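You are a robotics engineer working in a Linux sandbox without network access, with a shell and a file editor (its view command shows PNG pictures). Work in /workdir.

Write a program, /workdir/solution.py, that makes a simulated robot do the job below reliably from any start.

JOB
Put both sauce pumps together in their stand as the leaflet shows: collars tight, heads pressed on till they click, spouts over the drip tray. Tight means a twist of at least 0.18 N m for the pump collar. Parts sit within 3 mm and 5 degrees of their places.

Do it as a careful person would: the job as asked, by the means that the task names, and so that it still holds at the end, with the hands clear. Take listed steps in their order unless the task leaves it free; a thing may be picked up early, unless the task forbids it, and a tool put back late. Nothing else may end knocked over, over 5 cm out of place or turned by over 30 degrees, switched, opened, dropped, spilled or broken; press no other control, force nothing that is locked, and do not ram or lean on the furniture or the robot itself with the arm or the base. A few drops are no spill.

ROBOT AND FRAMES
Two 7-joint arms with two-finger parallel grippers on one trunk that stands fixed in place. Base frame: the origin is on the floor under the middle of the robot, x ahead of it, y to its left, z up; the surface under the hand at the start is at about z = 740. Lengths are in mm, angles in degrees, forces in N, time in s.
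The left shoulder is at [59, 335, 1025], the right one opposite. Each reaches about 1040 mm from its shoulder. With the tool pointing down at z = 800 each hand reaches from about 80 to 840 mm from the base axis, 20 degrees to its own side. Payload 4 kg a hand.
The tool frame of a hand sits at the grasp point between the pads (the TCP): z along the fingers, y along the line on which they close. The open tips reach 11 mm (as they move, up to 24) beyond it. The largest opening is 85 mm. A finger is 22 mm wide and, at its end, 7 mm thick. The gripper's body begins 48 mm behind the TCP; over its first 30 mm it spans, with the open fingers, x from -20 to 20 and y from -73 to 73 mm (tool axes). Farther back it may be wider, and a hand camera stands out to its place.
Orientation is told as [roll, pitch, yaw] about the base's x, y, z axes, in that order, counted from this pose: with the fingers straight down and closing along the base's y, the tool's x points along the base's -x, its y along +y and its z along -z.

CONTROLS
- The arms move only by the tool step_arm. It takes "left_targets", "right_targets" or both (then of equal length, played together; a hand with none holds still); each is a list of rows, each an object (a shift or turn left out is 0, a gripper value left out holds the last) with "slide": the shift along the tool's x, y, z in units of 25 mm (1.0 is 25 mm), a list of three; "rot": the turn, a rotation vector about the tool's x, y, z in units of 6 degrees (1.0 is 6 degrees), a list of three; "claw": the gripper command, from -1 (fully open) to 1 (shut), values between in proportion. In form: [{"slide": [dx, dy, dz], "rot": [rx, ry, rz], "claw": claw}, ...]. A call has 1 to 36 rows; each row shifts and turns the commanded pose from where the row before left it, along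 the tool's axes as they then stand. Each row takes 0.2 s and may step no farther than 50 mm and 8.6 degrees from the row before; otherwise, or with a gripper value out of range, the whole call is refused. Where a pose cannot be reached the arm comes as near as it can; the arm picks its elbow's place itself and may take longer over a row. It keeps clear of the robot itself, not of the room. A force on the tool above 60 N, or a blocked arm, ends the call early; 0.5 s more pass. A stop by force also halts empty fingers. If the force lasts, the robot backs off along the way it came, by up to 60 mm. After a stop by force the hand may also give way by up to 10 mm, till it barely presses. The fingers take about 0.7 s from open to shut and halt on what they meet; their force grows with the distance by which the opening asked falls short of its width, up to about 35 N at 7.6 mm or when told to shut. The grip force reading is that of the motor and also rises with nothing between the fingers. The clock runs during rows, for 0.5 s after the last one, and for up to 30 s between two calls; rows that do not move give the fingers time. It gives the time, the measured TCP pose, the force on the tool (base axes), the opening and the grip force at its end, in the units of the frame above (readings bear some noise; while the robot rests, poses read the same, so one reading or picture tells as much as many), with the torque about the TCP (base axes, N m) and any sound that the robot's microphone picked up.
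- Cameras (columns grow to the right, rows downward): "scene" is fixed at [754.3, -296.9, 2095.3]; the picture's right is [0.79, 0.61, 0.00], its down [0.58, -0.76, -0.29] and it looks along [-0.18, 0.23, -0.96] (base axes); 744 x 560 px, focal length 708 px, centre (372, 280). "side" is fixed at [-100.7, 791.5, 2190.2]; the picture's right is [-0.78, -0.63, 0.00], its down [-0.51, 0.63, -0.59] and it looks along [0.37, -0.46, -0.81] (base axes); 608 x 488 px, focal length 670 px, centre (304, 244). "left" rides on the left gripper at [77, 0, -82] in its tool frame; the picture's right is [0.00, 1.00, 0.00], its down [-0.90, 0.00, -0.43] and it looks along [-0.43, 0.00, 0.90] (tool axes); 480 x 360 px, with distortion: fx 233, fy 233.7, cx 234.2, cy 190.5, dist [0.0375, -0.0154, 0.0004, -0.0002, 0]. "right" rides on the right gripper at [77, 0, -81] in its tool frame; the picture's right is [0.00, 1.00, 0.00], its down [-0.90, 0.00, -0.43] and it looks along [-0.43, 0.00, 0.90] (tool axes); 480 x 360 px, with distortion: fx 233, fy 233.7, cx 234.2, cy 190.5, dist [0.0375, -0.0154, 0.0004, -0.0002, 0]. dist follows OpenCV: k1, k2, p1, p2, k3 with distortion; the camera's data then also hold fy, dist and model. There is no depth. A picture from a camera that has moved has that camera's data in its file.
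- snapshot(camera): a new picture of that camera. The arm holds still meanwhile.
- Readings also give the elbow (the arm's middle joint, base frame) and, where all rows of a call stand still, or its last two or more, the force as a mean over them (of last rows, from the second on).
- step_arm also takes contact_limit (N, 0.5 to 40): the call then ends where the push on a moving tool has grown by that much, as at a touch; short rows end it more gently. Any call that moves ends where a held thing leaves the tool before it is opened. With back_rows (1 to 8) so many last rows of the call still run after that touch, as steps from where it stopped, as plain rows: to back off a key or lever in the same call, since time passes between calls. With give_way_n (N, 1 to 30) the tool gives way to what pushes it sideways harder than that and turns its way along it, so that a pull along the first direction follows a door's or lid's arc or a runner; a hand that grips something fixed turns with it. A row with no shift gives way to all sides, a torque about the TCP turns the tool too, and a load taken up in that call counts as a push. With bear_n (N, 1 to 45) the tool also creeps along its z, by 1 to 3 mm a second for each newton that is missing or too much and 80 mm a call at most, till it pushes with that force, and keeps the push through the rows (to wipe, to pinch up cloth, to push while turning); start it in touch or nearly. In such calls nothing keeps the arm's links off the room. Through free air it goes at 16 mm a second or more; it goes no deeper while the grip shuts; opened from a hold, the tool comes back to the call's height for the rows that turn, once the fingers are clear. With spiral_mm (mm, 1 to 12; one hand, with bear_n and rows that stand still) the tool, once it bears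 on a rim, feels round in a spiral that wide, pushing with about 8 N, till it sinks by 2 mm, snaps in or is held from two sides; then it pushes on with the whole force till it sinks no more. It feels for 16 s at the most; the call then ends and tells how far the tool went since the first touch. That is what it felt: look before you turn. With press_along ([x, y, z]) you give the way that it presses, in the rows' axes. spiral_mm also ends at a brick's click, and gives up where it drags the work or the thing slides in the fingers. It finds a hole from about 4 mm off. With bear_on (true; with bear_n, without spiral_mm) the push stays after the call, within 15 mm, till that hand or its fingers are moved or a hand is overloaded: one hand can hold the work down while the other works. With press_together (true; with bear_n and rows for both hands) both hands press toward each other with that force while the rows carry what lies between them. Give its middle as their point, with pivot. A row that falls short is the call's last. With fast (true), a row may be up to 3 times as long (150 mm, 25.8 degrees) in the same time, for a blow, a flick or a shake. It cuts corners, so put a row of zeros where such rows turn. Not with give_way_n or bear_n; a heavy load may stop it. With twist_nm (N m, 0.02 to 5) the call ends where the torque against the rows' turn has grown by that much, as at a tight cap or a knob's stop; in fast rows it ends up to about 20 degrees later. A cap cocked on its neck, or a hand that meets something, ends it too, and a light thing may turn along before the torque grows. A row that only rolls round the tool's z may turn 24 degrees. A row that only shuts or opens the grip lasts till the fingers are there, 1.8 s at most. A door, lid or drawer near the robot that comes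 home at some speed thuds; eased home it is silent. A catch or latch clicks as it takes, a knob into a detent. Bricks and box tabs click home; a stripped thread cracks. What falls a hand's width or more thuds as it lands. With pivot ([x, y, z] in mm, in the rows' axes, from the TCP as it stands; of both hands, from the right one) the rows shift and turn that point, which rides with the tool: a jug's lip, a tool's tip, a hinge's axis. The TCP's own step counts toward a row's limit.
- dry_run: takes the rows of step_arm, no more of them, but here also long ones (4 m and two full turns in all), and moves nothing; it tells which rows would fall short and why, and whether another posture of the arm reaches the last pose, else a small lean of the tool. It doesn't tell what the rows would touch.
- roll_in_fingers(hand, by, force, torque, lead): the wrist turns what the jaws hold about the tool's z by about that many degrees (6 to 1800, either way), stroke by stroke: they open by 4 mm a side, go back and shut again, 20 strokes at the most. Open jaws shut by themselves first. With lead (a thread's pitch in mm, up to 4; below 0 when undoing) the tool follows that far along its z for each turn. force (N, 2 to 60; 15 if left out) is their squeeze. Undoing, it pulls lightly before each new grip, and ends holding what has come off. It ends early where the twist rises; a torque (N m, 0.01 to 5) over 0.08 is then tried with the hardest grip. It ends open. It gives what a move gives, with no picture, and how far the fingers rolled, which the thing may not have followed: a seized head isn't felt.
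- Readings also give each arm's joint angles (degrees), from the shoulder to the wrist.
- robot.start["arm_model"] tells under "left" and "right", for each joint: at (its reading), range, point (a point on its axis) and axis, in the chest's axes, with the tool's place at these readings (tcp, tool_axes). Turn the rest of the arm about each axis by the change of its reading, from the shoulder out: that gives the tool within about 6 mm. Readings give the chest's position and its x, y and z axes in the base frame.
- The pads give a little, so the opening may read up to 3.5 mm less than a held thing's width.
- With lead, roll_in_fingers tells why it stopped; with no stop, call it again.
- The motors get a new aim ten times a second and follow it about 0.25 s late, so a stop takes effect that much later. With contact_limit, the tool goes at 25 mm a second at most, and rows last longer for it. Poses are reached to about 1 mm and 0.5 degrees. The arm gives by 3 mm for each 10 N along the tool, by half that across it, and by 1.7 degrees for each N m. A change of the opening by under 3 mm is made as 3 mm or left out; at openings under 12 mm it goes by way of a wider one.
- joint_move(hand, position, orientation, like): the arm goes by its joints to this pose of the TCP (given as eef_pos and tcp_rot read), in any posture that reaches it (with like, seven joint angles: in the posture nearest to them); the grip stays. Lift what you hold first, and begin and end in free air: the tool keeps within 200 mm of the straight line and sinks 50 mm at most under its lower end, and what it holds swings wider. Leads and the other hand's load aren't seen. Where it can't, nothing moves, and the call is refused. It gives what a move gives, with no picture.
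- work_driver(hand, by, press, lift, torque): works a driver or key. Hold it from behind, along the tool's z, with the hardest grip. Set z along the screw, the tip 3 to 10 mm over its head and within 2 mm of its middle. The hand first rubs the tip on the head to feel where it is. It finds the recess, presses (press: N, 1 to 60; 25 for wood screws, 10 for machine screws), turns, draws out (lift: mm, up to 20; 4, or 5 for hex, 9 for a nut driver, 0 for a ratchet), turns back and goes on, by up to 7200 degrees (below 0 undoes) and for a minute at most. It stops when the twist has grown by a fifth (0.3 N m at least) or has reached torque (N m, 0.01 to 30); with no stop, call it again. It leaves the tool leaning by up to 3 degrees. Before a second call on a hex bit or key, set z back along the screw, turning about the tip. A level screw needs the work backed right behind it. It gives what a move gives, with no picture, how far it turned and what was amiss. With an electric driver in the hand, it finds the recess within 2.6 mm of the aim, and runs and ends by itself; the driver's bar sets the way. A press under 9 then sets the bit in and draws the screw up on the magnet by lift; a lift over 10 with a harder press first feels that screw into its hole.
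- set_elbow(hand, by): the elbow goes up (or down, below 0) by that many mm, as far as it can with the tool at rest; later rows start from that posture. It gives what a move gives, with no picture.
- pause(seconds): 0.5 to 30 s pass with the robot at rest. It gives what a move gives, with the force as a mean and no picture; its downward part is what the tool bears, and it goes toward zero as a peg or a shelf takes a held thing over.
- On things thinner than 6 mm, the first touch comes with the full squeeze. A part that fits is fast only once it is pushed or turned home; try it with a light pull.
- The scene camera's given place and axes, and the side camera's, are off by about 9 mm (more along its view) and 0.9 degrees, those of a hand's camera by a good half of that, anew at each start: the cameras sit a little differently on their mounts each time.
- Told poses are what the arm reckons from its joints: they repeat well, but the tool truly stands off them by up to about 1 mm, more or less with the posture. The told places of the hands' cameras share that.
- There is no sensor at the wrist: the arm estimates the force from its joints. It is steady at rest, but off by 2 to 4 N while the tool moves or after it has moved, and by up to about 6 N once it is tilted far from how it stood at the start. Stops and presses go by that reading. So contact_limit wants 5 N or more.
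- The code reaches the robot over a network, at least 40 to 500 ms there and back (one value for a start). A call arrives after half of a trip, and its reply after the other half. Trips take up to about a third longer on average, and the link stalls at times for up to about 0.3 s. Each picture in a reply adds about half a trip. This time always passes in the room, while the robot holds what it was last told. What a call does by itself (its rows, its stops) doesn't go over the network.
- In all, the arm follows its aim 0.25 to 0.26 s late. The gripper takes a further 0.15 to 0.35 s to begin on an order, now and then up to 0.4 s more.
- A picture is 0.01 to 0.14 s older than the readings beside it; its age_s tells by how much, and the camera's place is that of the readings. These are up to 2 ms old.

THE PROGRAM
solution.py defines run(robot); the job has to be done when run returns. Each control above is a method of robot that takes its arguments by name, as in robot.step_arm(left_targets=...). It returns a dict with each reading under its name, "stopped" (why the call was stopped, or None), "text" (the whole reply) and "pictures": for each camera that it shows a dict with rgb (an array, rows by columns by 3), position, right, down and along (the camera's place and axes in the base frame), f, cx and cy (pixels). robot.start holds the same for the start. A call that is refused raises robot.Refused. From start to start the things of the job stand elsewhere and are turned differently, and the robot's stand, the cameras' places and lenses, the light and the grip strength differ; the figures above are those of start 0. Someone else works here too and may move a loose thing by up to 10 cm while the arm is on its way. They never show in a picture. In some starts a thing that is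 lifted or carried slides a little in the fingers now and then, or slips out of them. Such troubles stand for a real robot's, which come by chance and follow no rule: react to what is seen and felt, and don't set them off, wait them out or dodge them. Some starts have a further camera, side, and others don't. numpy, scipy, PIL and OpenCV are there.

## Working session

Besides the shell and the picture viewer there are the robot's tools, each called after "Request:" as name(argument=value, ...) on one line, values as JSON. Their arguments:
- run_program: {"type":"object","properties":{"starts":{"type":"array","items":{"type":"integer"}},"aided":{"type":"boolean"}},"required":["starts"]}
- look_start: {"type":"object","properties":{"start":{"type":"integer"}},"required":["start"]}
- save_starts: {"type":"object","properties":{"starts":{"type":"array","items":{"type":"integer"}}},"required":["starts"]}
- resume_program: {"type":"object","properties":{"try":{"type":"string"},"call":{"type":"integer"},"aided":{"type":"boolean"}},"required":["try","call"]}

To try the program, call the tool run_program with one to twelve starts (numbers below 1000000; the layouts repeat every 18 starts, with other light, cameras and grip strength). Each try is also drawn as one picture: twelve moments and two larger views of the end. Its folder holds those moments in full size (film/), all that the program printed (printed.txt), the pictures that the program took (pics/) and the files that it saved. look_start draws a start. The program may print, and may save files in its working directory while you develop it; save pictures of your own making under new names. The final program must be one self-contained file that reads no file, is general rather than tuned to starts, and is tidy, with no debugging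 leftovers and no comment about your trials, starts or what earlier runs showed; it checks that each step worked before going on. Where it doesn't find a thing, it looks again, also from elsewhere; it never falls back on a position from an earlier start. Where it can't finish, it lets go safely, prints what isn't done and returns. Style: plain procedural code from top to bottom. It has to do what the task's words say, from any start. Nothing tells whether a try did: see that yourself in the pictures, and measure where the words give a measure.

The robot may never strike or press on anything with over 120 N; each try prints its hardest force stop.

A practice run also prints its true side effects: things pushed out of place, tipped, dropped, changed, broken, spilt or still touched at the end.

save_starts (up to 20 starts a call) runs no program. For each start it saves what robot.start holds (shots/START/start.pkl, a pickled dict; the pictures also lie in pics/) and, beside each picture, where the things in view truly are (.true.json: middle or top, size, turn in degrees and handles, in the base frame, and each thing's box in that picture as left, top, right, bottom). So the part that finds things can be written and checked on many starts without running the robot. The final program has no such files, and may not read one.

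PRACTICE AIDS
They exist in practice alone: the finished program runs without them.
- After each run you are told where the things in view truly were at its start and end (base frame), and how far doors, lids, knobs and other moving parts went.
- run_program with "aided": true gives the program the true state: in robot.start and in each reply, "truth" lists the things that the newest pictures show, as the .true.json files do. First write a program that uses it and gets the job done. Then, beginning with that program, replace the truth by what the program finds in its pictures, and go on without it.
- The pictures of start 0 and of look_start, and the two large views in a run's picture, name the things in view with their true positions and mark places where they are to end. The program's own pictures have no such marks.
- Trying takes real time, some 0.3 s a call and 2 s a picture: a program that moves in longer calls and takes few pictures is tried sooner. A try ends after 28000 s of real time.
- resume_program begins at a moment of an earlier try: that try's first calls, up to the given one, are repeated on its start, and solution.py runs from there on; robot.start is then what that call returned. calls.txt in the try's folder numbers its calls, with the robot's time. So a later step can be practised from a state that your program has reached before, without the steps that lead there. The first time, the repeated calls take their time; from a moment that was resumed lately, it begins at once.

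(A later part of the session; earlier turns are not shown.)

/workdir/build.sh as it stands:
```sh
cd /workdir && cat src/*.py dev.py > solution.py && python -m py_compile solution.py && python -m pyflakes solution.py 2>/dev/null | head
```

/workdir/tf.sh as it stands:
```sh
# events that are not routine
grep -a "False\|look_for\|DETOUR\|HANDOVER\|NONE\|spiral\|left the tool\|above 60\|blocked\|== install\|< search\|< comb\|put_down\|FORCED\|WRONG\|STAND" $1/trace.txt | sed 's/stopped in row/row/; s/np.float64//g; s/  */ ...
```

```bash
cd /workdir && sed -n 341,700p src/g_job.py; cat dev.py
```

```text
    take_turn(held['hand'])


# ---------------------------------------------------------------- fitting parts together

# For each kind: what it goes into, the mouth of that, how far under the mouth its foot ends up,
# how far over that place it is let go, and by how much it may stop short of that and still be in.
SEATS = {
    'strawberry jar': ('stand', (-POCKET_X, POCKET_Y, 45), 36.7, 0, 12),
    'chocolate jar': ('stand', (POCKET_X, POCKET_Y, 45), 36.7, 0, 12),
    'lid': ('jar', (0, 0, 78), 6, 0, 2.7),
    'barrel': ('lid', (0, 0, 24), 85, 9, 12),
    'ball': ('barrel', (0, 0, 93), 83, 90, 3),
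    'plunger': ('barrel', (0, 0, 93), 62, 0, 15),
    'collar': ('lid', (0, 0, 24), 11.4, 6, 8),
    'head': ('plunger', (0, 0, 102), 11, 4.5, 3.2),
    'tray': ('stand', (0, TRAY_Y, 12.2), 3.9, 0, 2.2),
}


def seat(kind, pump):
    """The pose of a part in its place."""
    into, mouth, depth = SEATS[kind][:3]
    facing = pump['jar' if kind == 'lid' else 'stand']['T'][:3, 0]
    return frame(unit(facing * [1, 1, 0]), Z, apply(pump[into]['T'], np.array(mouth, float)) - depth * Z)


def touch_up(thing, view):
    """Corrects the place of a seated part by a new view, if that shows it clearly and close to where it was."""
    found = dict(thing)
    if refit(found, [view], 2, but=thing) and found['score'] > 0.45:
        change = motion(inv(thing['T']) @ found['T'])
        thing['T'] = thing['T'] @ nudge(change * (0.7 if norm(change[:3]) < 2.5 else 0.3))


def press(hand, **options):
    call('step_arm', **{hand + '_targets': [{}] * 8}, press_along=(-tool(hand)[2, :3]).tolist(), **options)
    aim[hand] = tool(hand)


def clicked(since):
    return any('snap' in text or 'click' in text for text in replies[since:])


def insert(way, pump):
    """Sets the part in the hand into its place; tells whether it got there."""
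    hand, kind = held['hand'], held['part']['kind']
    into, _, depth, early, leeway = SEATS[kind]
    over, since = 67 if kind == 'collar' else max(depth + 7, early + 5), len(replies)

    def tool_at(height):
        place = seat(kind, pump)
        if kind == 'collar' and height > 22:
            place[:2, 3] = pump['plunger']['T'][:2, 3]
        return shift(z=height) @ place @ way['symmetry'] @ inv(held['sits'])

    def arrived():
        return holding() and tool(hand)[2, 3] - tool_at(early)[2, 3] < leeway

    travel(hand, way['loaded'])
    if not holding():
        return False
    view = look(hand)
    fit_in_hand(view)
    if follow_stand(hand, view) or angle(tool_at(0)[:3, 2], way['tool'][:3, 2]) > 8:
        way = way_from_here(shift(z=early) @ seat(kind, pump), True)
        return way['price'] < np.inf and insert(way, pump)
    for name in [into] + ['plunger'] * (kind == 'collar'):
        touch_up(pump[name], view)
    entry = raised(tool_at(over), carried(hand)[1], travel_level())
    if kind == 'tray':
        entry = shift(*-45 * seat(kind, pump)[:3, 1]) @ tool_at(over + 6)
    move(hand, entry)
    for attempt in range(4):
        if holding():
            move(hand, tool_at(over))
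        if not holding():
            return False
        fit_in_hand(look(hand))
        heights = [over - 2] + [24, 20] * (kind == 'collar') + [early if kind in ('ball', 'barrel') else early - min(leeway, 7)]
        move(hand, *map(tool_at, heights), step=10, contact_limit=6)
        if attempt and holding() and not arrived():
            press(hand, bear_n=10, spiral_mm=3 + attempt)
        for force in (18, 24, 30):
            if kind == 'head' and arrived() and not clicked(since):
                press(hand, bear_n=force)
        if arrived() and (kind != 'head' or clicked(since)):
            return True
    if holding():
        move(hand, tool_at(over), entry)
    return False


def come_over(kind, pump, height, opening, across=Z):
    """Brings the better hand to just over a point at a height over a part's foot, fingers straight down and closing across a direction.

    Returns the hand, its pose at the point and its view.
    """
    point = seat(kind, pump)[:3, 3] + height * Z
    choices = [(strain(hand, T) + norm(T - aim[hand]) / 100 + 2 * norm(T[:3, :3] - aim[hand][:3, :3]), hand, T) for hand in HANDS
               for T in (pose_with_roll(hand, point, -Z, roll) for roll in range(-60, 61, 15)) if abs(T[:3, 1] @ across) < 0.5]
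    _, hand, T = min(choices, key=lambda c: c[0])
    take_turn(hand)
    set_fingers(hand, opening)
    travel(hand, shift(z=35) @ T)
    view = look(hand)
    return come_over(kind, pump, height, opening, across) if follow_stand(hand, view) else (hand, T, view)


def holds_twist(hand):
    """Turns on in small steps with the hardest grip; tells whether the twist grew to 0.3 N m."""
    twists = [reading[hand + '_torque'][2]]
    while len(twists) < 10 and twists[-1] < min(twists) + 0.3:
        call('step_arm', **{hand + '_targets': [{'rot': [0, 0, 0.25]}] * 2 + [{}]})
        twists.append(reading[hand + '_torque'][2])
    return twists[-1] >= min(twists) + 0.3


def tighten(pump):
    """Screws the collar down; returns the hand that did so and whether the collar came tight."""
    hand, T, _ = come_over('collar', pump, 14 + fingertip(42), 42 + OPENING)
    tight = False
    for lower in (0, 4, 4, 4):
        if not tight:
            set_fingers(hand, 42 + OPENING)
            move(hand, shift(z=-lower) @ T, contact_limit=7)
            call('roll_in_fingers', hand=hand, by=900, force=15, torque=0.3, lead=3)
            tight = 'rose' in reading['text'] and set_fingers(hand, 0) > 38 and holds_twist(hand)
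            aim[hand] = tool(hand)
    let_go(hand, 42)
    return hand, tight


def unscrew(pump):
    """Backs off a collar that has jammed short of its place."""
    hand, T, _ = come_over('collar', pump, 18 + fingertip(42), 42 + OPENING)
    move(hand, T, contact_limit=7)
    call('roll_in_fingers', hand=hand, by=-720, force=40, lead=-3)
    aim[hand] = tool(hand)
    let_go(hand, 42)


def level(pump):
    """Presses a head square with the flat of the shut fingertips; returns the hand that did so."""
    hand, T, _ = come_over('head', pump, 26.3 + fingertip(0), 0)
    move(hand, shift(z=10) @ T, T, step=10, contact_limit=6)
    press(hand, bear_n=14)
    let_go(hand, 40, 30)
    return hand


def ball_inside(hand, ball, pump):
    """Looks down the barrel for the ball's colour; where that is too dark to tell, whether the ball lies elsewhere."""
    T = pose_with_roll(hand, aim[hand][:3, 3], -Z, wrist_roll(hand, aim[hand]))
    view = look_from(hand, shift(*pump['barrel']['T'][:2, 3] - (T @ mount[hand])[:2, 3]) @ T)
    ball.update(T=seat('ball', pump), placed=True)
    if paint_share([view], 'blue', surroundings(ball)[0], np.zeros((1, 3))).mean() > 0.08:
        return True
    forget(ball)
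    look_for('ball', hand, rounds=1)
    if 'ball' not in missing():
        return False
    things.append(ball)
    return True


def in_place(hand, part, pump):
    """Looks whether a part sits in its place, from other sides too if it seems not to; if not, it is loose where it was seen."""
    kind, views = part['kind'], [look(hand)]
    home = seat(kind, pump)
    centre = home @ shift(*SHAPE[kind]['middle'])
    slack = (3, 3, 3, 0.05 if kind == 'tray' else 4, 4, 4)      # the border of the tray's grille would pass for a tilted edge
    for roll in (None, -70, 70):
        if roll:
            views.append(look_from(hand, pose_with_roll(hand, home[:3, 3], -Z, roll) @ shift(-20)))
        part.update(T=home, placed=True, score=0)
        seen = refit(part, views, 3)
        if kind != 'collar' and wrong_way_up(part, views):
            part.update(placed=False, score=1)
            return False
        tries = [body(kind, shift(z=z) @ home) for z in (0, 5)]
        for thing in tries:
            thing['score'] = fit(thing, views, BLURS, slack, neighbours(part, 200), about=centre) + 0.3 * colour_match(thing, views)
        free = max(tries, key=lambda t: t['score'])
        if free['score'] < part['score'] + 0.1:
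            free = part
        off = motion(inv(home) @ free['T'])
        if seen and norm(off[:3]) < 3 and norm(off[3:6 if KINDS[kind][1] else 5]) < 4:
            return True
    part.update(T=free['T'], score=free['score'], placed=False)
    return False


def finish(hand, part, pump):
    """Fastens a part that has been set in, where it needs that, and checks it; tells whether it is done."""
    kind, fast = part['kind'], False
    if kind == 'ball':
        return ball_inside(hand, part, pump)
    if kind == 'collar':
        hand, fast = tighten(pump)
    if kind == 'head':
        hand, fast = level(pump), True
    if in_place(hand, part, pump):
        if kind == 'collar' and not fast:
            raise GiveUp('a collar did not come tight')
    elif kind == 'collar' and part['score'] > 0.55 and 3 < (part['T'] - seat(kind, pump))[2, 3] < 10:
        unscrew(pump)
    elif fast:
        part.update(T=seat(kind, pump), placed=True)
    elif part['score'] < 0.42:
        forget(part)
    return part['placed']


def install(kind, pump):
    """Brings a part of this kind to its place in a pump, trying again till it is there."""
    hand, stuck = 'left', 0
    for _ in range(16):
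        lost = next((lost for lost in missing() if lost == kind or lost not in put_off), None)
        if lost:
            look_for(lost, hand, 3 if lost == kind else 2)
            if lost == kind and lost in missing():
                raise GiveUp('a %s is nowhere to be seen' % lost)
            put_off.extend(missing().count(lost) * [lost])
            continue
        parts = [t for t in loose(things) if t['kind'] == kind]
        plan = make_plan(parts, shift(z=SEATS[kind][3]) @ seat(kind, pump), -2 if stuck else 0.5)
        if plan is None:
            stuck += 1
            if stuck > 2:
                raise GiveUp('there is no way to bring the %s to its place' % kind)
            forget(min(parts, key=lambda part: part['score']))
            continue
        hand, part = plan['start']['grip']['hand'], plan['part']
        part['taken'] = plan['start']
        if not pick(part, plan['start']):
            continue
        if plan.get('handover'):
            hand_over(plan['end'])
            put_down()
        elif plan.get('detour'):
            put_down(plan['end'])
        elif holding() and insert(plan['end'], pump):
            part['T'] = tool(hand) @ held['sits']
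            let_go(hand, held['width'])
            if finish(hand, part, pump):
                pump[kind.split()[-1]] = part
                return
        else:
            put_down()
    raise GiveUp('the %s would not go into its place' % kind)


def aim_spout(pump):
    """Measures where a spout points, and turns the head till that is over the tray."""
    head = pump['head']
    for _ in range(3):
        hand, T, view = come_over('head', pump, 19 + fingertip(33.5), 33.5 + OPENING, head['T'][:3, 1])
        home, views, near = seat('head', pump), [view], neighbours(head, 200)
        tries = [body('head', home @ turn(Z, yaw)) for yaw in range(-60, 61, 2)]
        scores = [edge_scores(t, views, lattice((-1, 0, 1), (-1, 0, 1), [0]), near, 200).max() for t in tries]
        found = tries[np.argmax(scores - 0.001 * abs(np.arange(-60, 61, 2)))]
        fit(found, views, BLURS, FLUSH, near)
        head['T'], yaw = found['T'], motion(inv(home) @ found['T'])[5]
        if abs(yaw) < 3:
            return
        if abs(T[:3, 1] @ head['T'][:3, 1]) < 0.7:
            if not move(hand, T, contact_limit=7) and set_fingers(hand, 0) > 30:
                move(hand, T @ turn(Z, yaw), twist_nm=0.5)
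            let_go(hand, 33.5, 35)
    raise GiveUp('a spout does not point over the tray')


def prepare():
    for hand in HANDS:
        keep_elbow_up(hand)
    stand = calibrate_cameras()
    first_survey()
    for pump in pumps:
        pump['stand'] = stand


def assemble():
    for pump in pumps:
        install(pump['sauce'] + ' jar', pump)
    farther_first = sorted(pumps, key=lambda pump: -pump['jar']['T'][0, 3])
    for kind in STEPS[1:]:
        for pump in farther_first:
            install(kind, pump)
    install('tray', pumps[0])
    for pump in pumps:
        aim_spout(pump)


def withdraw():
    """Lays down what is still in a hand and brings both hands clear."""
    if held:
        put_down()
    for hand in sorted(HANDS, key=lambda hand: abs(aim[hand][1, 3])):
        park(hand)


def run(the_robot):
    global robot
    robot = the_robot
    reading.update(robot.start)
    aim.update({hand: tool(hand) for hand in HANDS})
    try:
        prepare()
        assemble()
        print('Both pumps are put together.')
    except (GiveUp, robot.Refused) as reason:
        left = ['%s of the %s pump' % (kind, pump['sauce']) for kind in STEPS for pump in pumps if kind not in pump]
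        print('Stopped: %s. Not in place: %s.' % (reason, ', '.join(left + ['drip tray'] * ('tray' not in pumps[0])) or 'a spout'))
    try:
        withdraw()
    except (GiveUp, robot.Refused) as reason:
        print('The hands are not clear: %s.' % reason)


# ======== development wrapper
import pickle, time as _time, os as _os, json as _json, traceback as _tb
np.set_printoptions(suppress=True, linewidth=200, precision=1)
_run = run
LOG = []
INHAND = []
_TR = open('trace.txt', 'w')
_S = dict(depth=0, pics=0, truth=[], base=0, resumed=False)
_KIND = {'pump stand':'stand','jar lid':'lid','pump barrel':'barrel','valve ball':'ball','pump plunger':'plunger','pump collar':'collar','pump head':'head','drip tray':'tray','strawberry jar':'strawberry jar','chocolate jar':'chocolate jar'}
_MID = {'stand':(0,0,22.5),'lid':(0,0,12),'barrel':(0,0,46.5),'ball':(0,0,0),'plunger':(0,0,51),'collar':(0,0,13.3),'head':(0,-36,13.3),'tray':(0,0,9.5),'strawberry jar':(0,0,39),'chocolate jar':(0,0,39)}
def _n(): return len(LOG) - 1 + _S['base']
def tr(*a, out=False):
    s = '%4d p%-3d %6.1f ' % (_n(), _S['pics'], reading.get('time', 0)) + '  ' * _S['depth'] + ' '.join(str(x) for x in a)
    _TR.write(s + '\n'); _TR.flush()
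    if out: print(s)
def _d(t):
    if t is None or 'T' not in t: return str(t)
    k = t['kind']; c = apply(t['T'], np.array(_MID.get(k, (0, 0, 0)), float))
    yaw = np.degrees(np.arctan2(t['T'][1, 0], t['T'][0, 0]))
    s = '%s %s yaw %.0f tilt %.1f sc %.2f' % (k, c, yaw, angle(t['T'][:3, 2], Z), t.get('score', 0))
    c2 = [q for q in _S['truth'] or [] if _KIND.get(q['name']) == k]
    if c2:
        q = min(c2, key=lambda q: norm(np.array(q['centre']) - c))
        s += ' | err %s tyaw %s ttilt %s' % (c - q['centre'], q.get('yaw'), q.get('tilt'))
    return s
def _forced(rb, kw):
    h = held['hand']; rows = kw.get(h + '_targets')
    if not rows or len(rows) < 6: return rb.step_arm(**kw)
    k = int(_S['rng'].integers(1, len(rows) - 2)); _S['drop'] = False
    r = rb.step_arm(**{h + '_targets': rows[:k] + [dict(rows[k], claw=-1.0)] + rows[k + 1:k + 3]})
    r = dict(r, **rb.step_arm(**{h + '_targets': [{'claw': 1.0}, {}]})); r['stopped'] = 'FORCED: the held thing left the tool'
    return r
_pk = pick
def pick(part, way):
    r = _pk(part, way)
    if r and _os.path.exists('/workdir/force.json') and _S.get('fresh'):
        _S['fresh'] = False
        _S['drop'] = _S['rng'].random() < _json.load(open('/workdir/force.json')).get(part['kind'].split()[-1], 0)
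    return r
def _wrap(rb):
    class W:
        start = rb.start
        Refused = rb.Refused
        def __getattr__(self, name):
            def f(**kw):
                r = _forced(rb, kw) if name == 'step_arm' and _S.get('drop') and held else getattr(rb, name)(**kw)
                LOG.append((name, kw, {k: ({c: {a: b for a, b in p.items() if a != 'rgb'} for c, p in v.items()} if k == 'pictures' else v) for k, v in r.items()}))
                if name == 'snapshot':
                    _S['pics'] += 1
                    _S['truth'] = r.get('truth', [])
                txt = r.get('text', '')
                heard = [l for l in txt.split('\n') if 'heard' in l]
                if r.get('stopped') or heard or name in ('roll_in_fingers', 'set_elbow') or 'bear_n' in kw:
                    h = kw.get('hand') or ('left' if 'left_targets' in kw else 'right')
                    tr('!', name, h, {k: v for k, v in kw.items() if 'targets' not in k and k not in ('hand', 'press_along')}, str(r.get('stopped'))[:90], heard, r.get(h + '_eef_pos'), 'F', r.get(h + '_contact_force'), 'w', r.get(h + '_width'))
                return r
            return f
    return W()
def _trace(name, before=None, after=None):
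    g = globals(); f = g[name]
    def w(*a, **k):
        if before: tr('>', name, before(*a, **k))
        _S['depth'] += 1; c = _time.process_time()
        try: r = f(*a, **k)
        finally: _S['depth'] -= 1
        if after: tr('<', name, after(r, *a, **k), '' if _time.process_time() - c < 2 else 'cpu %.0f' % (_time.process_time() - c))
        return r
    g[name] = w
def _plan(p):
    if not p: return 'NONE'
    g = p['start']['grip']
    return '%s price %.1f tilt %.0f w %.0f %s at %s' % (g['hand'], p['price'], angle(g['T'][:3, 2], -Z), g['width'], 'CLEARING DETOUR ' + p['part']['kind'] if p.get('clearing') else 'DETOUR' if p.get('detour') else 'HANDOVER' if p.get('handover') else '', middle(p['part']))
_trace('refit', None, lambda r, t, *a, **k: '%s %s' % (r, _d(t)))
_trace('search', None, lambda r, *a: _d(r))
_trace('comb', None, lambda r, k, p, *a: '%s edges %s at %s' % (_d(r), r['edges'], p))
_trace('make_plan', None, lambda r, *a: _plan(r))
_f0 = fit_in_hand
def fit_in_hand(*a, **k):
    h0 = held['sits'].copy(); r = _f0(*a, **k); c = SHAPE[held['part']['kind']]['middle']
    INHAND.append((_S['pics'], held['part']['kind'], h0, held['point'], held['sits'].copy()))
    tr('in hand', 'moved(tool)', apply(held['sits'], c) - apply(h0, c), motion(held['sits'] @ inv(h0))[3:], 'w', reading[held['hand'] + '_width'], _d(held['part']))
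    return r
for _name in ('pick', 'insert', 'tighten', 'put_down', 'ball_inside', 'in_place'):
    _trace(_name, lambda *a, **k: '', lambda r, *a, **k: str(r) + ' w %s %s' % (reading['left_width'], reading['right_width']))
_trace('aim_spout', None, lambda r, p: _d(p['head']))
_fs, _ww = follow_stand, wrong_way_up
def follow_stand(*a):
    r = _fs(*a)
    if r: tr('STAND MOVED', _d(things[0]), out=True)
    return r
def wrong_way_up(part, views):
    r = _ww(part, views)
    if r: tr('WRONG WAY UP, now', _d(part), out=True)
    return r
_trace('unscrew', lambda *a: '')
_trace('look_for', lambda *a, **k: 'missing %s' % missing(), lambda r, *a, **k: 'missing %s' % missing())
_trace('hand_over', lambda *a: '', lambda r, *a: str(held.get('hand')))
_trace('calibrate_cameras', None, lambda r: _d(r) + ' ' + str([mount[h][:3, 3] for h in HANDS] + [bias[h][:3, 3] for h in HANDS]))
_STATE = ('things', 'room', 'mount', 'bias', 'wood', 'aim', 'held', 'pumps', 'backdrop', 'dropped')
_install = install
def install(kind, pump):
    if _S['resumed'] and kind.split()[-1] in pump: return
    pickle.dump({k: globals()[k] for k in _STATE if k != 'backdrop'}, open('state%d.pkl' % _n(), 'wb'))
    if not _os.path.exists('backdrop.pkl'): pickle.dump([{k: v[k] for k in ('hand', 'K', 'own', 'tool', 'paints', 'lines', 'rgb', 'fingers')} for v in backdrop], open('backdrop.pkl', 'wb'))
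    tr('== install', kind)
    n, t = _n(), reading['time']; _S['fresh'] = True
    _install(kind, pump)
    _S['sum'] = _S.get('sum', '') + ' %s:%d' % (kind[:3], reading['time'] - t)
def run(rb):
    global prepare
    t0 = _time.time(); _S['rng'] = np.random.default_rng(int(abs(sum(rb.start['left_eef_pos']) + sum(rb.start['right_eef_pos'])) * 10) + int(np.asarray(rb.start['pictures']['scene']['rgb']).sum() % 9973) if 'scene' in rb.start.get('pictures', {}) else 1)
    LOG.append(('start', {}, {k: v for k, v in rb.start.items() if k != 'pictures'}))
    if rb.start['time'] > 1 and _os.path.exists('/workdir/resume.json'):
        d, n, _ = min(_json.load(open('/workdir/resume.json')), key=lambda e: abs(e[2] - rb.start['time']))
        st = pickle.load(open('%s/state%d.pkl' % (d, n), 'rb'))
        st['backdrop'] = pickle.load(open(d + '/backdrop.pkl', 'rb'))
        _S['base'], _S['resumed'] = n, True
        def prepare():
            globals().update(st)
            for p, s in zip(pumps, ('strawberry', 'chocolate')): p['sauce'] = s
    try:
        _run(_wrap(rb))
    except Exception:
        tr(_tb.format_exc()); raise
    finally:
        pickle.dump(LOG, open('log.pkl', 'wb')); pickle.dump(INHAND, open('inhand.pkl', 'wb'))
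        print(_S.get('sum', ''), '| real', round(_time.time() - t0), 'cpu', round(_time.process_time()), 'calls', len(LOG))
```

```bash
cd /workdir && mv force.json force.off && ls resume.json 2>/dev/null; ./build.sh; cat tg.sh; cat tv.sh; ./tv.sh runs/032_start260 505 520 | cut -c1-260
```

```text
# compact list of non-routine events
./tf.sh $1 ${2:-60} ${3:-9999} 400 | grep -v "< insert False\|< look_for missing \[\]\|'score': 0, 'edges'\|< pick False" | sed 's/ p[0-9]* [0-9.]* / /; s/! step_arm \([a-z]*\) {} FORCED: the held thing left the tool/FORCED \1/; s/ F \[.*//; s/< //; s/ cpu.*//; s/ w [0-9.]* [0-9.]* *$//; s/\([0-9]\)\.[0-9]\([] ,]\)/\1\2/g; s/{.bear_n.: 10.*/spiral/' | cut -c1-125
# usage: tv.sh rundir [from] [to] [all] : condensed trace
f() { if [ -z "$1" ]; then grep -v "refit True\|refit None\|< pick True\|< in_place True\|< insert True\|touch\|< search.*sc \(0.[7-9]\|1\).* err \[ *-\?[0-2]\.[0-9]* *-\?[0-2]\.[0-9]* *-\?[0-2]\.[0-9]* *\]" | awk '{ if ($4=="in" && $5=="hand") { s=$0; sub(/.*moved\(tool\)/,"",s); sub(/ w .*/,"",s); gsub(/[][]/," ",s); n=split(s,a," "); m=0; for(i=1;i<=n;i++){v=a[i]<0?-a[i]:a[i]; if(v>m)m=v}; if (m>2) print } else print }'; else cat; fi; }
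sed 's/stopped in row/row/; s/the force on the tool changed by as much as was asked; the */touch /; s/np.float64//g; s/  */ /g' $1/trace.txt | awk -v a=${2:-0} -v b=${3:-9999} '$1>=a && $1<=b || $1!~/^[0-9]/' | grep -v " > [a-z_]* $\|set_elbow" | f $4 | cut -c1-190
 507 p133 1198.5 ! step_arm right {} row 11 (right hand): the arm was blocked; the commanded pose is now the measure [] [547.7, -59.0, 1036.8] F [-2.8, -1.8, 2.0] w 27.1
 518 p134 1230.3 < hand_over right 
 519 p134 1230.3 ! step_arm right {} row 6 (right hand): the arm was blocked (upper arm on something outside); the c [] [537.7, -16.7, 1035.8] F [1.1, -4.9, -7.2] w 27.1
```

Request:
run_program(starts=[267,268,269,270,271,272,273,274,275], aided=true)

```text
start 267: the program ran to its end; ended at 860 s after 433 calls; force stops 0; side effects: none; picture: runs/033_start267/film.png
truly, at the start (base frame, mm): pump stand middle [500.0, -1.0, 762.0], turned -79.0 degrees; strawberry jar middle [555.0, 300.0, 789.0], turned -90.0 degrees; jar lid middle [503.0, 407.0, 752.0], turned -160.0 degrees; pump barrel middle [455.0, 310.0, 796.0], turned -90.0 degrees; valve ball middle [586.0, 349.0, 757.0], turned -7.0 degrees; pump plunger middle [408.0, 328.0, 801.0], turned -1.0 degrees; chocolate jar middle [550.0, -380.0, 785.0], turned 43.0 degrees; jar lid middle [589.0, -215.0, 762.0], turned 174.0 degrees; pump barrel middle [441.0, -386.0, 786.0], turned 100.0 degrees; valve ball middle [529.0, -215.0, 757.0], turned -100.0 degrees; pump plunger middle [497.0, -264.0, 801.0], turned 3.0 degrees; drip tray middle [310.0, -245.0, 759.0], turned -90.0 degrees; pump collar middle [556.0, 155.0, 763.0], turned 29.0 degrees; pump head middle [358.0, 256.0, 763.0], turned 86.0 degrees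; pump collar middle [380.0, -180.0, 763.0], turned -90.0 degrees; pump head middle [380.0, -276.0, 763.0], turned 0.0 degrees
truly, at the end (base frame, mm): pump stand middle [500.0, -1.0, 762.0], turned -79.0 degrees; strawberry jar middle [527.0, 53.0, 787.0], turned -80.0 degrees; jar lid middle [547.0, -41.0, 832.0], turned 100.0 degrees; pump barrel middle [546.0, -41.0, 806.0], turned -124.0 degrees; valve ball middle [527.0, 53.0, 770.0], turned -40.0 degrees; pump plunger middle [547.0, -41.0, 842.0], turned -31.0 degrees; chocolate jar middle [546.0, -41.0, 787.0], turned 100.0 degrees; jar lid middle [528.0, 53.0, 832.0], turned -81.0 degrees; pump barrel middle [527.0, 53.0, 806.0], turned 150.0 degrees; pump plunger middle [528.0, 53.0, 842.0], turned 25.0 degrees; drip tray middle [447.0, -12.0, 757.0], turned 101.0 degrees; pump collar middle [547.0, -41.0, 846.0], turned 43.0 degrees; pump head middle [492.0, 46.0, 895.0], turned -80.0 degrees; pump collar middle [528.0, 53.0, 846.0], turned -111.0 degrees; pump head middle [512.0, -48.0, 895.0], turned -79.0 degrees; pump parts board middle [440.0, -245.0, 759.0], turned -90.0 degrees
Both pumps are put together.
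 str:86 cho:27 lid:27 lid:30 bar:30 bar:29 bal:31 bal:30 plu:24 plu:28 col:113 col:112 hea:42 hea:49 tra:38 | real 608 cpu 76 calls 434

start 268: the program ran to its end; ended at 932 s after 445 calls; force stops 0; side effects: none; picture: runs/033_start268/film.png
truly, at the start (base frame, mm): pump stand middle [502.0, -62.0, 762.0], turned -93.0 degrees; strawberry jar middle [608.0, 265.0, 786.0], turned -96.0 degrees; jar lid middle [512.0, 109.0, 762.0], turned -65.0 degrees; pump barrel middle [457.0, 199.0, 796.0], turned 48.0 degrees; valve ball middle [380.0, 102.0, 757.0], turned -26.0 degrees; pump plunger middle [316.0, 211.0, 801.0], turned -114.0 degrees; chocolate jar middle [590.0, -444.0, 784.0], turned -158.0 degrees; jar lid middle [584.0, -292.0, 762.0], turned 4.0 degrees; pump barrel middle [393.0, -322.0, 796.0], turned 175.0 degrees; valve ball middle [513.0, -352.0, 757.0], turned 179.0 degrees; pump plunger middle [366.0, -372.0, 801.0], turned 163.0 degrees; drip tray middle [284.0, -199.0, 759.0], turned -116.0 degrees; pump collar middle [517.0, 335.0, 753.0], turned -160.0 degrees; pump head middle [366.0, 214.0, 763.0], turned 179.0 degrees; pump collar middle [390.0, -270.0, 763.0], turned -97.0 degrees; pump head middle [430.0, -449.0, 753.0], turned -99.0 degrees
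truly, at the end (base frame, mm): pump stand middle [502.0, -62.0, 762.0], turned -93.0 degrees; strawberry jar middle [542.0, -16.0, 787.0], turned -94.0 degrees; jar lid middle [542.0, -16.0, 832.0], turned -95.0 degrees; pump barrel middle [542.0, -16.0, 806.0], turned 26.0 degrees; valve ball middle [538.0, -111.0, 770.0], turned -58.0 degrees; pump plunger middle [538.0, -111.0, 842.0], turned -76.0 degrees; chocolate jar middle [537.0, -111.0, 787.0], turned 86.0 degrees; jar lid middle [538.0, -111.0, 832.0], turned -95.0 degrees; pump barrel middle [538.0, -111.0, 806.0], turned -162.0 degrees; valve ball middle [542.0, -16.0, 770.0], turned 9.0 degrees; pump plunger middle [542.0, -16.0, 842.0], turned -163.0 degrees; drip tray middle [448.0, -58.0, 757.0], turned -93.0 degrees; pump collar middle [542.0, -16.0, 846.0], turned 157.0 degrees; pump head middle [506.0, -15.0, 895.0], turned -92.0 degrees; pump collar middle [538.0, -111.0, 846.0], turned -99.0 degrees; pump head middle [502.0, -110.0, 896.0], turned -92.0 degrees
Both pumps are put together.
 str:55 cho:37 lid:28 lid:33 bar:30 bar:29 bal:39 bal:95 plu:31 plu:33 col:114 col:104 hea:54 hea:44 tra:30 | real 643 cpu 86 calls 446

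start 269: the program ran to its end; ended at 788 s after 404 calls; force stops 0; side effects: none; picture: runs/033_start269/film.png
truly, at the start (base frame, mm): pump stand middle [558.0, -5.0, 762.0], turned 167.0 degrees; strawberry jar middle [730.0, 289.0, 786.0], turned 62.0 degrees; jar lid middle [674.0, 186.0, 762.0], turned -110.0 degrees; pump barrel middle [425.0, 316.0, 796.0], turned 93.0 degrees; valve ball middle [423.0, 142.0, 757.0], turned -103.0 degrees; pump plunger middle [489.0, 323.0, 801.0], turned 149.0 degrees; chocolate jar middle [661.0, -367.0, 786.0], turned -48.0 degrees; jar lid middle [669.0, -227.0, 762.0], turned -58.0 degrees; pump barrel middle [551.0, -399.0, 786.0], turned -32.0 degrees; valve ball middle [555.0, -199.0, 757.0], turned -24.0 degrees; pump plunger middle [554.0, -239.0, 801.0], turned -91.0 degrees; drip tray middle [381.0, -281.0, 759.0], turned -88.0 degrees; pump collar middle [498.0, 132.0, 761.0], turned 83.0 degrees; pump head middle [386.0, 232.0, 763.0], turned 14.0 degrees; pump collar middle [484.0, -161.0, 763.0], turned -11.0 degrees; pump head middle [478.0, -268.0, 763.0], turned -1.0 degrees
truly, at the end (base frame, mm): pump stand middle [558.0, -5.0, 762.0], turned 167.0 degrees; strawberry jar middle [597.0, -51.0, 787.0], turned -14.0 degrees; jar lid middle [504.0, -31.0, 832.0], turned 165.0 degrees; pump barrel middle [503.0, -31.0, 806.0], turned 62.0 degrees; valve ball middle [598.0, -50.0, 770.0], turned -125.0 degrees; pump plunger middle [503.0, -31.0, 842.0], turned 107.0 degrees; chocolate jar middle [504.0, -31.0, 787.0], turned -14.0 degrees; jar lid middle [598.0, -51.0, 832.0], turned -15.0 degrees; pump barrel middle [598.0, -50.0, 806.0], turned -4.0 degrees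; valve ball middle [503.0, -31.0, 770.0], turned -88.0 degrees; pump plunger middle [598.0, -50.0, 842.0], turned -71.0 degrees; drip tray middle [570.0, 48.0, 757.0], turned -13.0 degrees; pump collar middle [504.0, -31.0, 846.0], turned 20.0 degrees; pump head middle [510.0, 4.0, 895.0], turned 168.0 degrees; pump collar middle [598.0, -51.0, 846.0], turned -27.0 degrees; pump head middle [605.0, -15.0, 895.0], turned 168.0 degrees
Both pumps are put together.
 str:53 cho:29 lid:21 lid:28 bar:28 bar:26 bal:35 bal:36 plu:22 plu:26 col:110 col:103 hea:42 hea:50 tra:32 | real 586 cpu 79 calls 405

start 270: the program ran to its end; ended at 1346 s after 627 calls; force stops 0; side effects: none; picture: runs/033_start270/film.png
truly, at the start (base frame, mm): pump stand middle [618.0, 5.0, 762.0], turned -14.0 degrees; strawberry jar middle [723.0, 271.0, 787.0], turned -119.0 degrees; jar lid middle [650.0, 188.0, 762.0], turned -94.0 degrees; pump barrel middle [587.0, 298.0, 796.0], turned 16.0 degrees; valve ball middle [582.0, 153.0, 757.0], turned -77.0 degrees; pump plunger middle [530.0, 249.0, 801.0], turned 32.0 degrees; chocolate jar middle [684.0, -311.0, 789.0], turned -172.0 degrees; jar lid middle [670.0, -188.0, 762.0], turned -29.0 degrees; pump barrel middle [498.0, -366.0, 786.0], turned 42.0 degrees; valve ball middle [606.0, -275.0, 757.0], turned 2.0 degrees; pump plunger middle [532.0, -299.0, 801.0], turned 90.0 degrees; drip tray middle [374.0, -245.0, 759.0], turned -113.0 degrees; pump collar middle [474.0, 186.0, 763.0], turned -94.0 degrees; pump head middle [406.0, 311.0, 760.0], turned -121.0 degrees; pump collar middle [477.0, -178.0, 763.0], turned -89.0 degrees; pump head middle [478.0, -274.0, 763.0], turned 1.0 degrees
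truly, at the end (base frame, mm): pump stand middle [618.0, 5.0, 762.0], turned -14.0 degrees; strawberry jar middle [581.0, 53.0, 787.0], turned 165.0 degrees; jar lid middle [674.0, 30.0, 832.0], turned -16.0 degrees; pump barrel middle [674.0, 30.0, 806.0], turned 25.0 degrees; valve ball middle [581.0, 54.0, 770.0], turned -177.0 degrees; pump plunger middle [581.0, 53.0, 842.0], turned 16.0 degrees; chocolate jar middle [674.0, 30.0, 787.0], turned -15.0 degrees; jar lid middle [581.0, 53.0, 832.0], turned -16.0 degrees; pump barrel middle [581.0, 54.0, 806.0], turned 70.0 degrees; valve ball middle [674.0, 30.0, 770.0], turned -71.0 degrees; pump plunger middle [675.0, 30.0, 842.0], turned 63.0 degrees; drip tray middle [604.0, -47.0, 757.0], turned -15.0 degrees; pump collar middle [581.0, 53.0, 846.0], turned -93.0 degrees; pump head middle [573.0, 19.0, 895.0], turned -14.0 degrees; pump collar middle [674.0, 30.0, 846.0], turned -159.0 degrees; pump head middle [666.0, -5.0, 895.0], turned -14.0 degrees
Both pumps are put together.
 str:258 cho:31 lid:31 lid:29 bar:30 bar:31 bal:96 bal:33 plu:30 plu:29 col:115 col:102 hea:135 hea:194 tra:35 | real 791 cpu 109 calls 628

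start 271: the program ran to its end; ended at 857 s after 443 calls; force stops 0; side effects: none; picture: runs/033_start271/film.png
truly, at the start (base frame, mm): pump stand middle [482.0, -4.0, 762.0], turned -21.0 degrees; strawberry jar middle [595.0, 313.0, 789.0], turned 51.0 degrees; jar lid middle [476.0, 385.0, 754.0], turned -77.0 degrees; pump barrel middle [655.0, 156.0, 753.0], turned -111.0 degrees; valve ball middle [318.0, 193.0, 757.0], turned -103.0 degrees; pump plunger middle [507.0, 301.0, 801.0], turned -19.0 degrees; chocolate jar middle [619.0, -333.0, 787.0], turned 82.0 degrees; jar lid middle [523.0, -239.0, 762.0], turned -4.0 degrees; pump barrel middle [589.0, -216.0, 796.0], turned 156.0 degrees; valve ball middle [375.0, -308.0, 757.0], turned -54.0 degrees; pump plunger middle [435.0, -241.0, 801.0], turned 28.0 degrees; drip tray middle [300.0, -291.0, 759.0], turned -75.0 degrees; pump collar middle [458.0, 147.0, 763.0], turned -169.0 degrees; pump head middle [315.0, 290.0, 763.0], turned 136.0 degrees; pump collar middle [380.0, -180.0, 763.0], turned -90.0 degrees; pump head middle [440.0, -390.0, 753.0], turned 65.0 degrees
truly, at the end (base frame, mm): pump stand middle [482.0, -4.0, 762.0], turned -21.0 degrees; strawberry jar middle [451.0, 48.0, 787.0], turned -22.0 degrees; jar lid middle [451.0, 48.0, 832.0], turned 157.0 degrees; pump barrel middle [451.0, 48.0, 806.0], turned 153.0 degrees; valve ball middle [451.0, 48.0, 770.0], turned 73.0 degrees; pump plunger middle [541.0, 13.0, 842.0], turned -46.0 degrees; chocolate jar middle [541.0, 13.0, 787.0], turned 159.0 degrees; jar lid middle [541.0, 13.0, 832.0], turned -21.0 degrees; pump barrel middle [542.0, 13.0, 806.0], turned -170.0 degrees; valve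 ball middle [542.0, 13.0, 770.0], turned -29.0 degrees; pump plunger middle [451.0, 48.0, 842.0], turned 43.0 degrees; drip tray middle [462.0, -54.0, 757.0], turned -21.0 degrees; pump collar middle [541.0, 13.0, 846.0], turned 171.0 degrees; pump head middle [529.0, -21.0, 895.0], turned -20.0 degrees; pump collar middle [451.0, 49.0, 846.0], turned -78.0 degrees; pump head middle [439.0, 15.0, 895.0], turned -21.0 degrees
Both pumps are put together.
 str:56 cho:30 lid:22 lid:29 bar:27 bar:111 bal:32 bal:28 plu:23 plu:27 col:112 col:101 hea:50 hea:45 tra:25 | real 600 cpu 77 calls 444

start 272: the program ran to its end; ended at 812 s after 400 calls; force stops 0; side effects: none; picture: runs/033_start272/film.png
truly, at the start (base frame, mm): pump stand middle [454.0, 11.0, 762.0], turned -100.0 degrees; strawberry jar middle [694.0, 266.0, 789.0], turned 65.0 degrees; jar lid middle [682.0, 174.0, 762.0], turned 107.0 degrees; pump barrel middle [487.0, 221.0, 796.0], turned 14.0 degrees; valve ball middle [466.0, 159.0, 757.0], turned 87.0 degrees; pump plunger middle [499.0, 278.0, 801.0], turned -139.0 degrees; chocolate jar middle [654.0, -320.0, 789.0], turned -139.0 degrees; jar lid middle [632.0, -191.0, 762.0], turned -180.0 degrees; pump barrel middle [529.0, -158.0, 796.0], turned -89.0 degrees; valve ball middle [539.0, -270.0, 757.0], turned 168.0 degrees; pump plunger middle [513.0, -387.0, 791.0], turned 54.0 degrees; drip tray middle [372.0, -305.0, 759.0], turned -69.0 degrees; pump collar middle [637.0, 390.0, 753.0], turned -60.0 degrees; pump head middle [392.0, 280.0, 760.0], turned -127.0 degrees; pump collar middle [480.0, -180.0, 763.0], turned -90.0 degrees; pump head middle [474.0, -275.0, 763.0], turned 175.0 degrees
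truly, at the end (base frame, mm): pump stand middle [454.0, 11.0, 762.0], turned -100.0 degrees; strawberry jar middle [499.0, 53.0, 787.0], turned 79.0 degrees; jar lid middle [483.0, -42.0, 832.0], turned 79.0 degrees; pump barrel middle [500.0, 53.0, 806.0], turned -11.0 degrees; valve ball middle [500.0, 53.0, 770.0], turned 30.0 degrees; pump plunger middle [500.0, 53.0, 842.0], turned -174.0 degrees; chocolate jar middle [482.0, -43.0, 787.0], turned -101.0 degrees; jar lid middle [500.0, 53.0, 832.0], turned -102.0 degrees; pump barrel middle [484.0, -43.0, 806.0], turned -70.0 degrees; pump plunger middle [484.0, -43.0, 842.0], turned 87.0 degrees; drip tray middle [401.0, 20.0, 757.0], turned 80.0 degrees; pump collar middle [483.0, -42.0, 846.0], turned -170.0 degrees; pump head middle [448.0, -36.0, 895.0], turned -101.0 degrees; pump collar middle [500.0, 53.0, 846.0], turned -97.0 degrees; pump head middle [465.0, 60.0, 895.0], turned -101.0 degrees; pump parts board middle [540.0, 245.0, 759.0], turned -90.0 degrees
Both pumps are put together.
 str:56 cho:30 lid:25 lid:28 bar:27 bar:28 bal:38 bal:33 plu:27 plu:29 col:100 col:106 hea:48 hea:41 tra:40 | real 588 cpu 78 calls 401

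start 273: the program ran to its end; ended at 839 s after 399 calls; force stops 0; side effects: none; picture: runs/033_start273/film.png
truly, at the start (base frame, mm): pump stand middle [473.0, 5.0, 762.0], turned 157.0 degrees; strawberry jar middle [589.0, 292.0, 789.0], turned -124.0 degrees; jar lid middle [602.0, 198.0, 762.0], turned -91.0 degrees; pump barrel middle [503.0, 314.0, 796.0], turned -91.0 degrees; valve ball middle [525.0, 154.0, 757.0], turned 88.0 degrees; pump plunger middle [503.0, 249.0, 801.0], turned -91.0 degrees; chocolate jar middle [624.0, -366.0, 786.0], turned 159.0 degrees; jar lid middle [571.0, -185.0, 762.0], turned -98.0 degrees; pump barrel middle [438.0, -374.0, 786.0], turned 21.0 degrees; valve ball middle [529.0, -402.0, 747.0], turned -139.0 degrees; pump plunger middle [583.0, -259.0, 801.0], turned 154.0 degrees; drip tray middle [357.0, -350.0, 759.0], turned 94.0 degrees; pump collar middle [389.0, 187.0, 763.0], turned -165.0 degrees; pump head middle [408.0, 276.0, 763.0], turned -73.0 degrees; pump collar middle [429.0, -178.0, 763.0], turned -89.0 degrees; pump head middle [430.0, -274.0, 763.0], turned 1.0 degrees
truly, at the end (base frame, mm): pump stand middle [473.0, 5.0, 762.0], turned 157.0 degrees; strawberry jar middle [503.0, -49.0, 787.0], turned 157.0 degrees; jar lid middle [503.0, -49.0, 832.0], turned -24.0 degrees; pump barrel middle [503.0, -49.0, 806.0], turned -139.0 degrees; valve ball middle [503.0, -49.0, 770.0], turned -9.0 degrees; pump plunger middle [503.0, -49.0, 842.0], turned -115.0 degrees; chocolate jar middle [415.0, -10.0, 787.0], turned 156.0 degrees; jar lid middle [415.0, -10.0, 832.0], turned 155.0 degrees; pump barrel middle [415.0, -9.0, 806.0], turned 57.0 degrees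; pump plunger middle [416.0, -9.0, 842.0], turned 175.0 degrees; drip tray middle [494.0, 56.0, 757.0], turned 157.0 degrees; pump collar middle [415.0, -10.0, 846.0], turned 174.0 degrees; pump head middle [517.0, -16.0, 895.0], turned 157.0 degrees; pump collar middle [503.0, -49.0, 846.0], turned -111.0 degrees; pump head middle [429.0, 25.0, 895.0], turned 158.0 degrees; pump parts board middle [488.0, 250.0, 759.0], turned -91.0 degrees
Both pumps are put together.
 str:54 cho:33 lid:32 lid:34 bar:32 bar:33 bal:37 bal:35 plu:29 plu:31 col:100 col:107 hea:50 hea:48 tra:27 | real 588 cpu 67 calls 400

start 274: the program ran to its end; ended at 985 s after 466 calls; force stops 0; side effects: none; picture: runs/033_start274/film.png
truly, at the start (base frame, mm): pump stand middle [375.0, 2.0, 762.0], turned 164.0 degrees; strawberry jar middle [546.0, 329.0, 789.0], turned -54.0 degrees; jar lid middle [416.0, 402.0, 752.0], turned -124.0 degrees; pump barrel middle [408.0, 212.0, 796.0], turned -152.0 degrees; valve ball middle [519.0, 165.0, 757.0], turned -161.0 degrees; pump plunger middle [352.0, 219.0, 801.0], turned 161.0 degrees; chocolate jar middle [513.0, -385.0, 784.0], turned -180.0 degrees; jar lid middle [555.0, -195.0, 762.0], turned -90.0 degrees; pump barrel middle [431.0, -367.0, 786.0], turned -76.0 degrees; valve ball middle [421.0, -309.0, 757.0], turned 31.0 degrees; pump plunger middle [499.0, -254.0, 801.0], turned 169.0 degrees; drip tray middle [328.0, -220.0, 759.0], turned 20.0 degrees; pump collar middle [592.0, 189.0, 763.0], turned -90.0 degrees; pump head middle [279.0, 201.0, 760.0], turned -31.0 degrees; pump collar middle [367.0, -329.0, 763.0], turned -99.0 degrees; pump head middle [586.0, -420.0, 753.0], turned -2.0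 degrees
truly, at the end (base frame, mm): pump stand middle [375.0, 2.0, 762.0], turned 164.0 degrees; strawberry jar middle [411.0, -47.0, 787.0], turned 163.0 degrees; jar lid middle [318.0, -20.0, 832.0], turned 162.0 degrees; pump barrel middle [411.0, -47.0, 806.0], turned 166.0 degrees; valve ball middle [411.0, -47.0, 770.0], turned -162.0 degrees; pump plunger middle [411.0, -47.0, 842.0], turned 134.0 degrees; chocolate jar middle [318.0, -20.0, 787.0], turned 163.0 degrees; jar lid middle [411.0, -47.0, 832.0], turned 163.0 degrees; pump barrel middle [318.0, -21.0, 806.0], turned -37.0 degrees; valve ball middle [318.0, -21.0, 770.0], turned 48.0 degrees; pump plunger middle [318.0, -21.0, 842.0], turned -165.0 degrees; drip tray middle [328.0, -220.0, 759.0], turned 20.0 degrees; pump collar middle [411.0, -47.0, 846.0], turned -122.0 degrees; pump head middle [420.0, -12.0, 895.0], turned 166.0 degrees; pump collar middle [318.0, -20.0, 846.0], turned -72.0 degrees; pump head middle [719.0, -238.0, 753.0], turned 65.0 degrees
Stopped: there is no way to bring the head to its place. Not in place: head of the chocolate pump, drip tray.
 str:61 cho:31 lid:26 lid:94 bar:26 bar:30 bal:37 bal:32 plu:27 plu:30 col:102 col:106 hea:52 | real 672 cpu 119 calls 467

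start 275: the program ran to its end; ended at 876 s after 416 calls; force stops 0; side effects: none; picture: runs/033_start275/film.png
truly, at the start (base frame, mm): pump stand middle [485.0, -7.0, 762.0], turned -15.0 degrees; strawberry jar middle [535.0, 247.0, 789.0], turned 109.0 degrees; jar lid middle [595.0, 395.0, 754.0], turned 174.0 degrees; pump barrel middle [389.0, 243.0, 796.0], turned 27.0 degrees; valve ball middle [511.0, 401.0, 747.0], turned 54.0 degrees; pump plunger middle [315.0, 249.0, 801.0], turned -44.0 degrees; chocolate jar middle [588.0, -335.0, 789.0], turned -22.0 degrees; jar lid middle [576.0, -206.0, 762.0], turned -49.0 degrees; pump barrel middle [490.0, -286.0, 796.0], turned -114.0 degrees; valve ball middle [409.0, -349.0, 757.0], turned 177.0 degrees; pump plunger middle [506.0, -399.0, 791.0], turned 153.0 degrees; drip tray middle [288.0, -304.0, 759.0], turned 128.0 degrees; pump collar middle [528.0, 138.0, 761.0], turned -14.0 degrees; pump head middle [379.0, 346.0, 760.0], turned 160.0 degrees; pump collar middle [380.0, -180.0, 763.0], turned -90.0 degrees; pump head middle [380.0, -276.0, 763.0], turned 0.0 degrees
truly, at the end (base frame, mm): pump stand middle [485.0, -7.0, 762.0], turned -15.0 degrees; strawberry jar middle [448.0, 41.0, 787.0], turned -16.0 degrees; jar lid middle [448.0, 41.0, 832.0], turned 163.0 degrees; pump barrel middle [541.0, 16.0, 806.0], turned 8.0 degrees; valve ball middle [448.0, 41.0, 770.0], turned 80.0 degrees; pump plunger middle [448.0, 41.0, 842.0], turned -62.0 degrees; chocolate jar middle [541.0, 17.0, 787.0], turned -16.0 degrees; jar lid middle [541.0, 17.0, 832.0], turned -17.0 degrees; pump barrel middle [448.0, 41.0, 806.0], turned -68.0 degrees; pump plunger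 middle [541.0, 16.0, 842.0], turned -165.0 degrees; drip tray middle [470.0, -59.0, 757.0], turned 164.0 degrees; pump collar middle [448.0, 41.0, 846.0], turned 156.0 degrees; pump head middle [438.0, 6.0, 895.0], turned -15.0 degrees; pump collar middle [541.0, 17.0, 846.0], turned -136.0 degrees; pump head middle [532.0, -18.0, 895.0], turned -15.0 degrees; pump parts board middle [440.0, -245.0, 759.0], turned -90.0 degrees
Both pumps are put together.
 str:56 cho:32 lid:28 lid:29 bar:26 bar:29 bal:35 bal:33 plu:29 plu:28 col:115 col:125 hea:44 hea:51 tra:60 | real 611 cpu 74 calls 417
```

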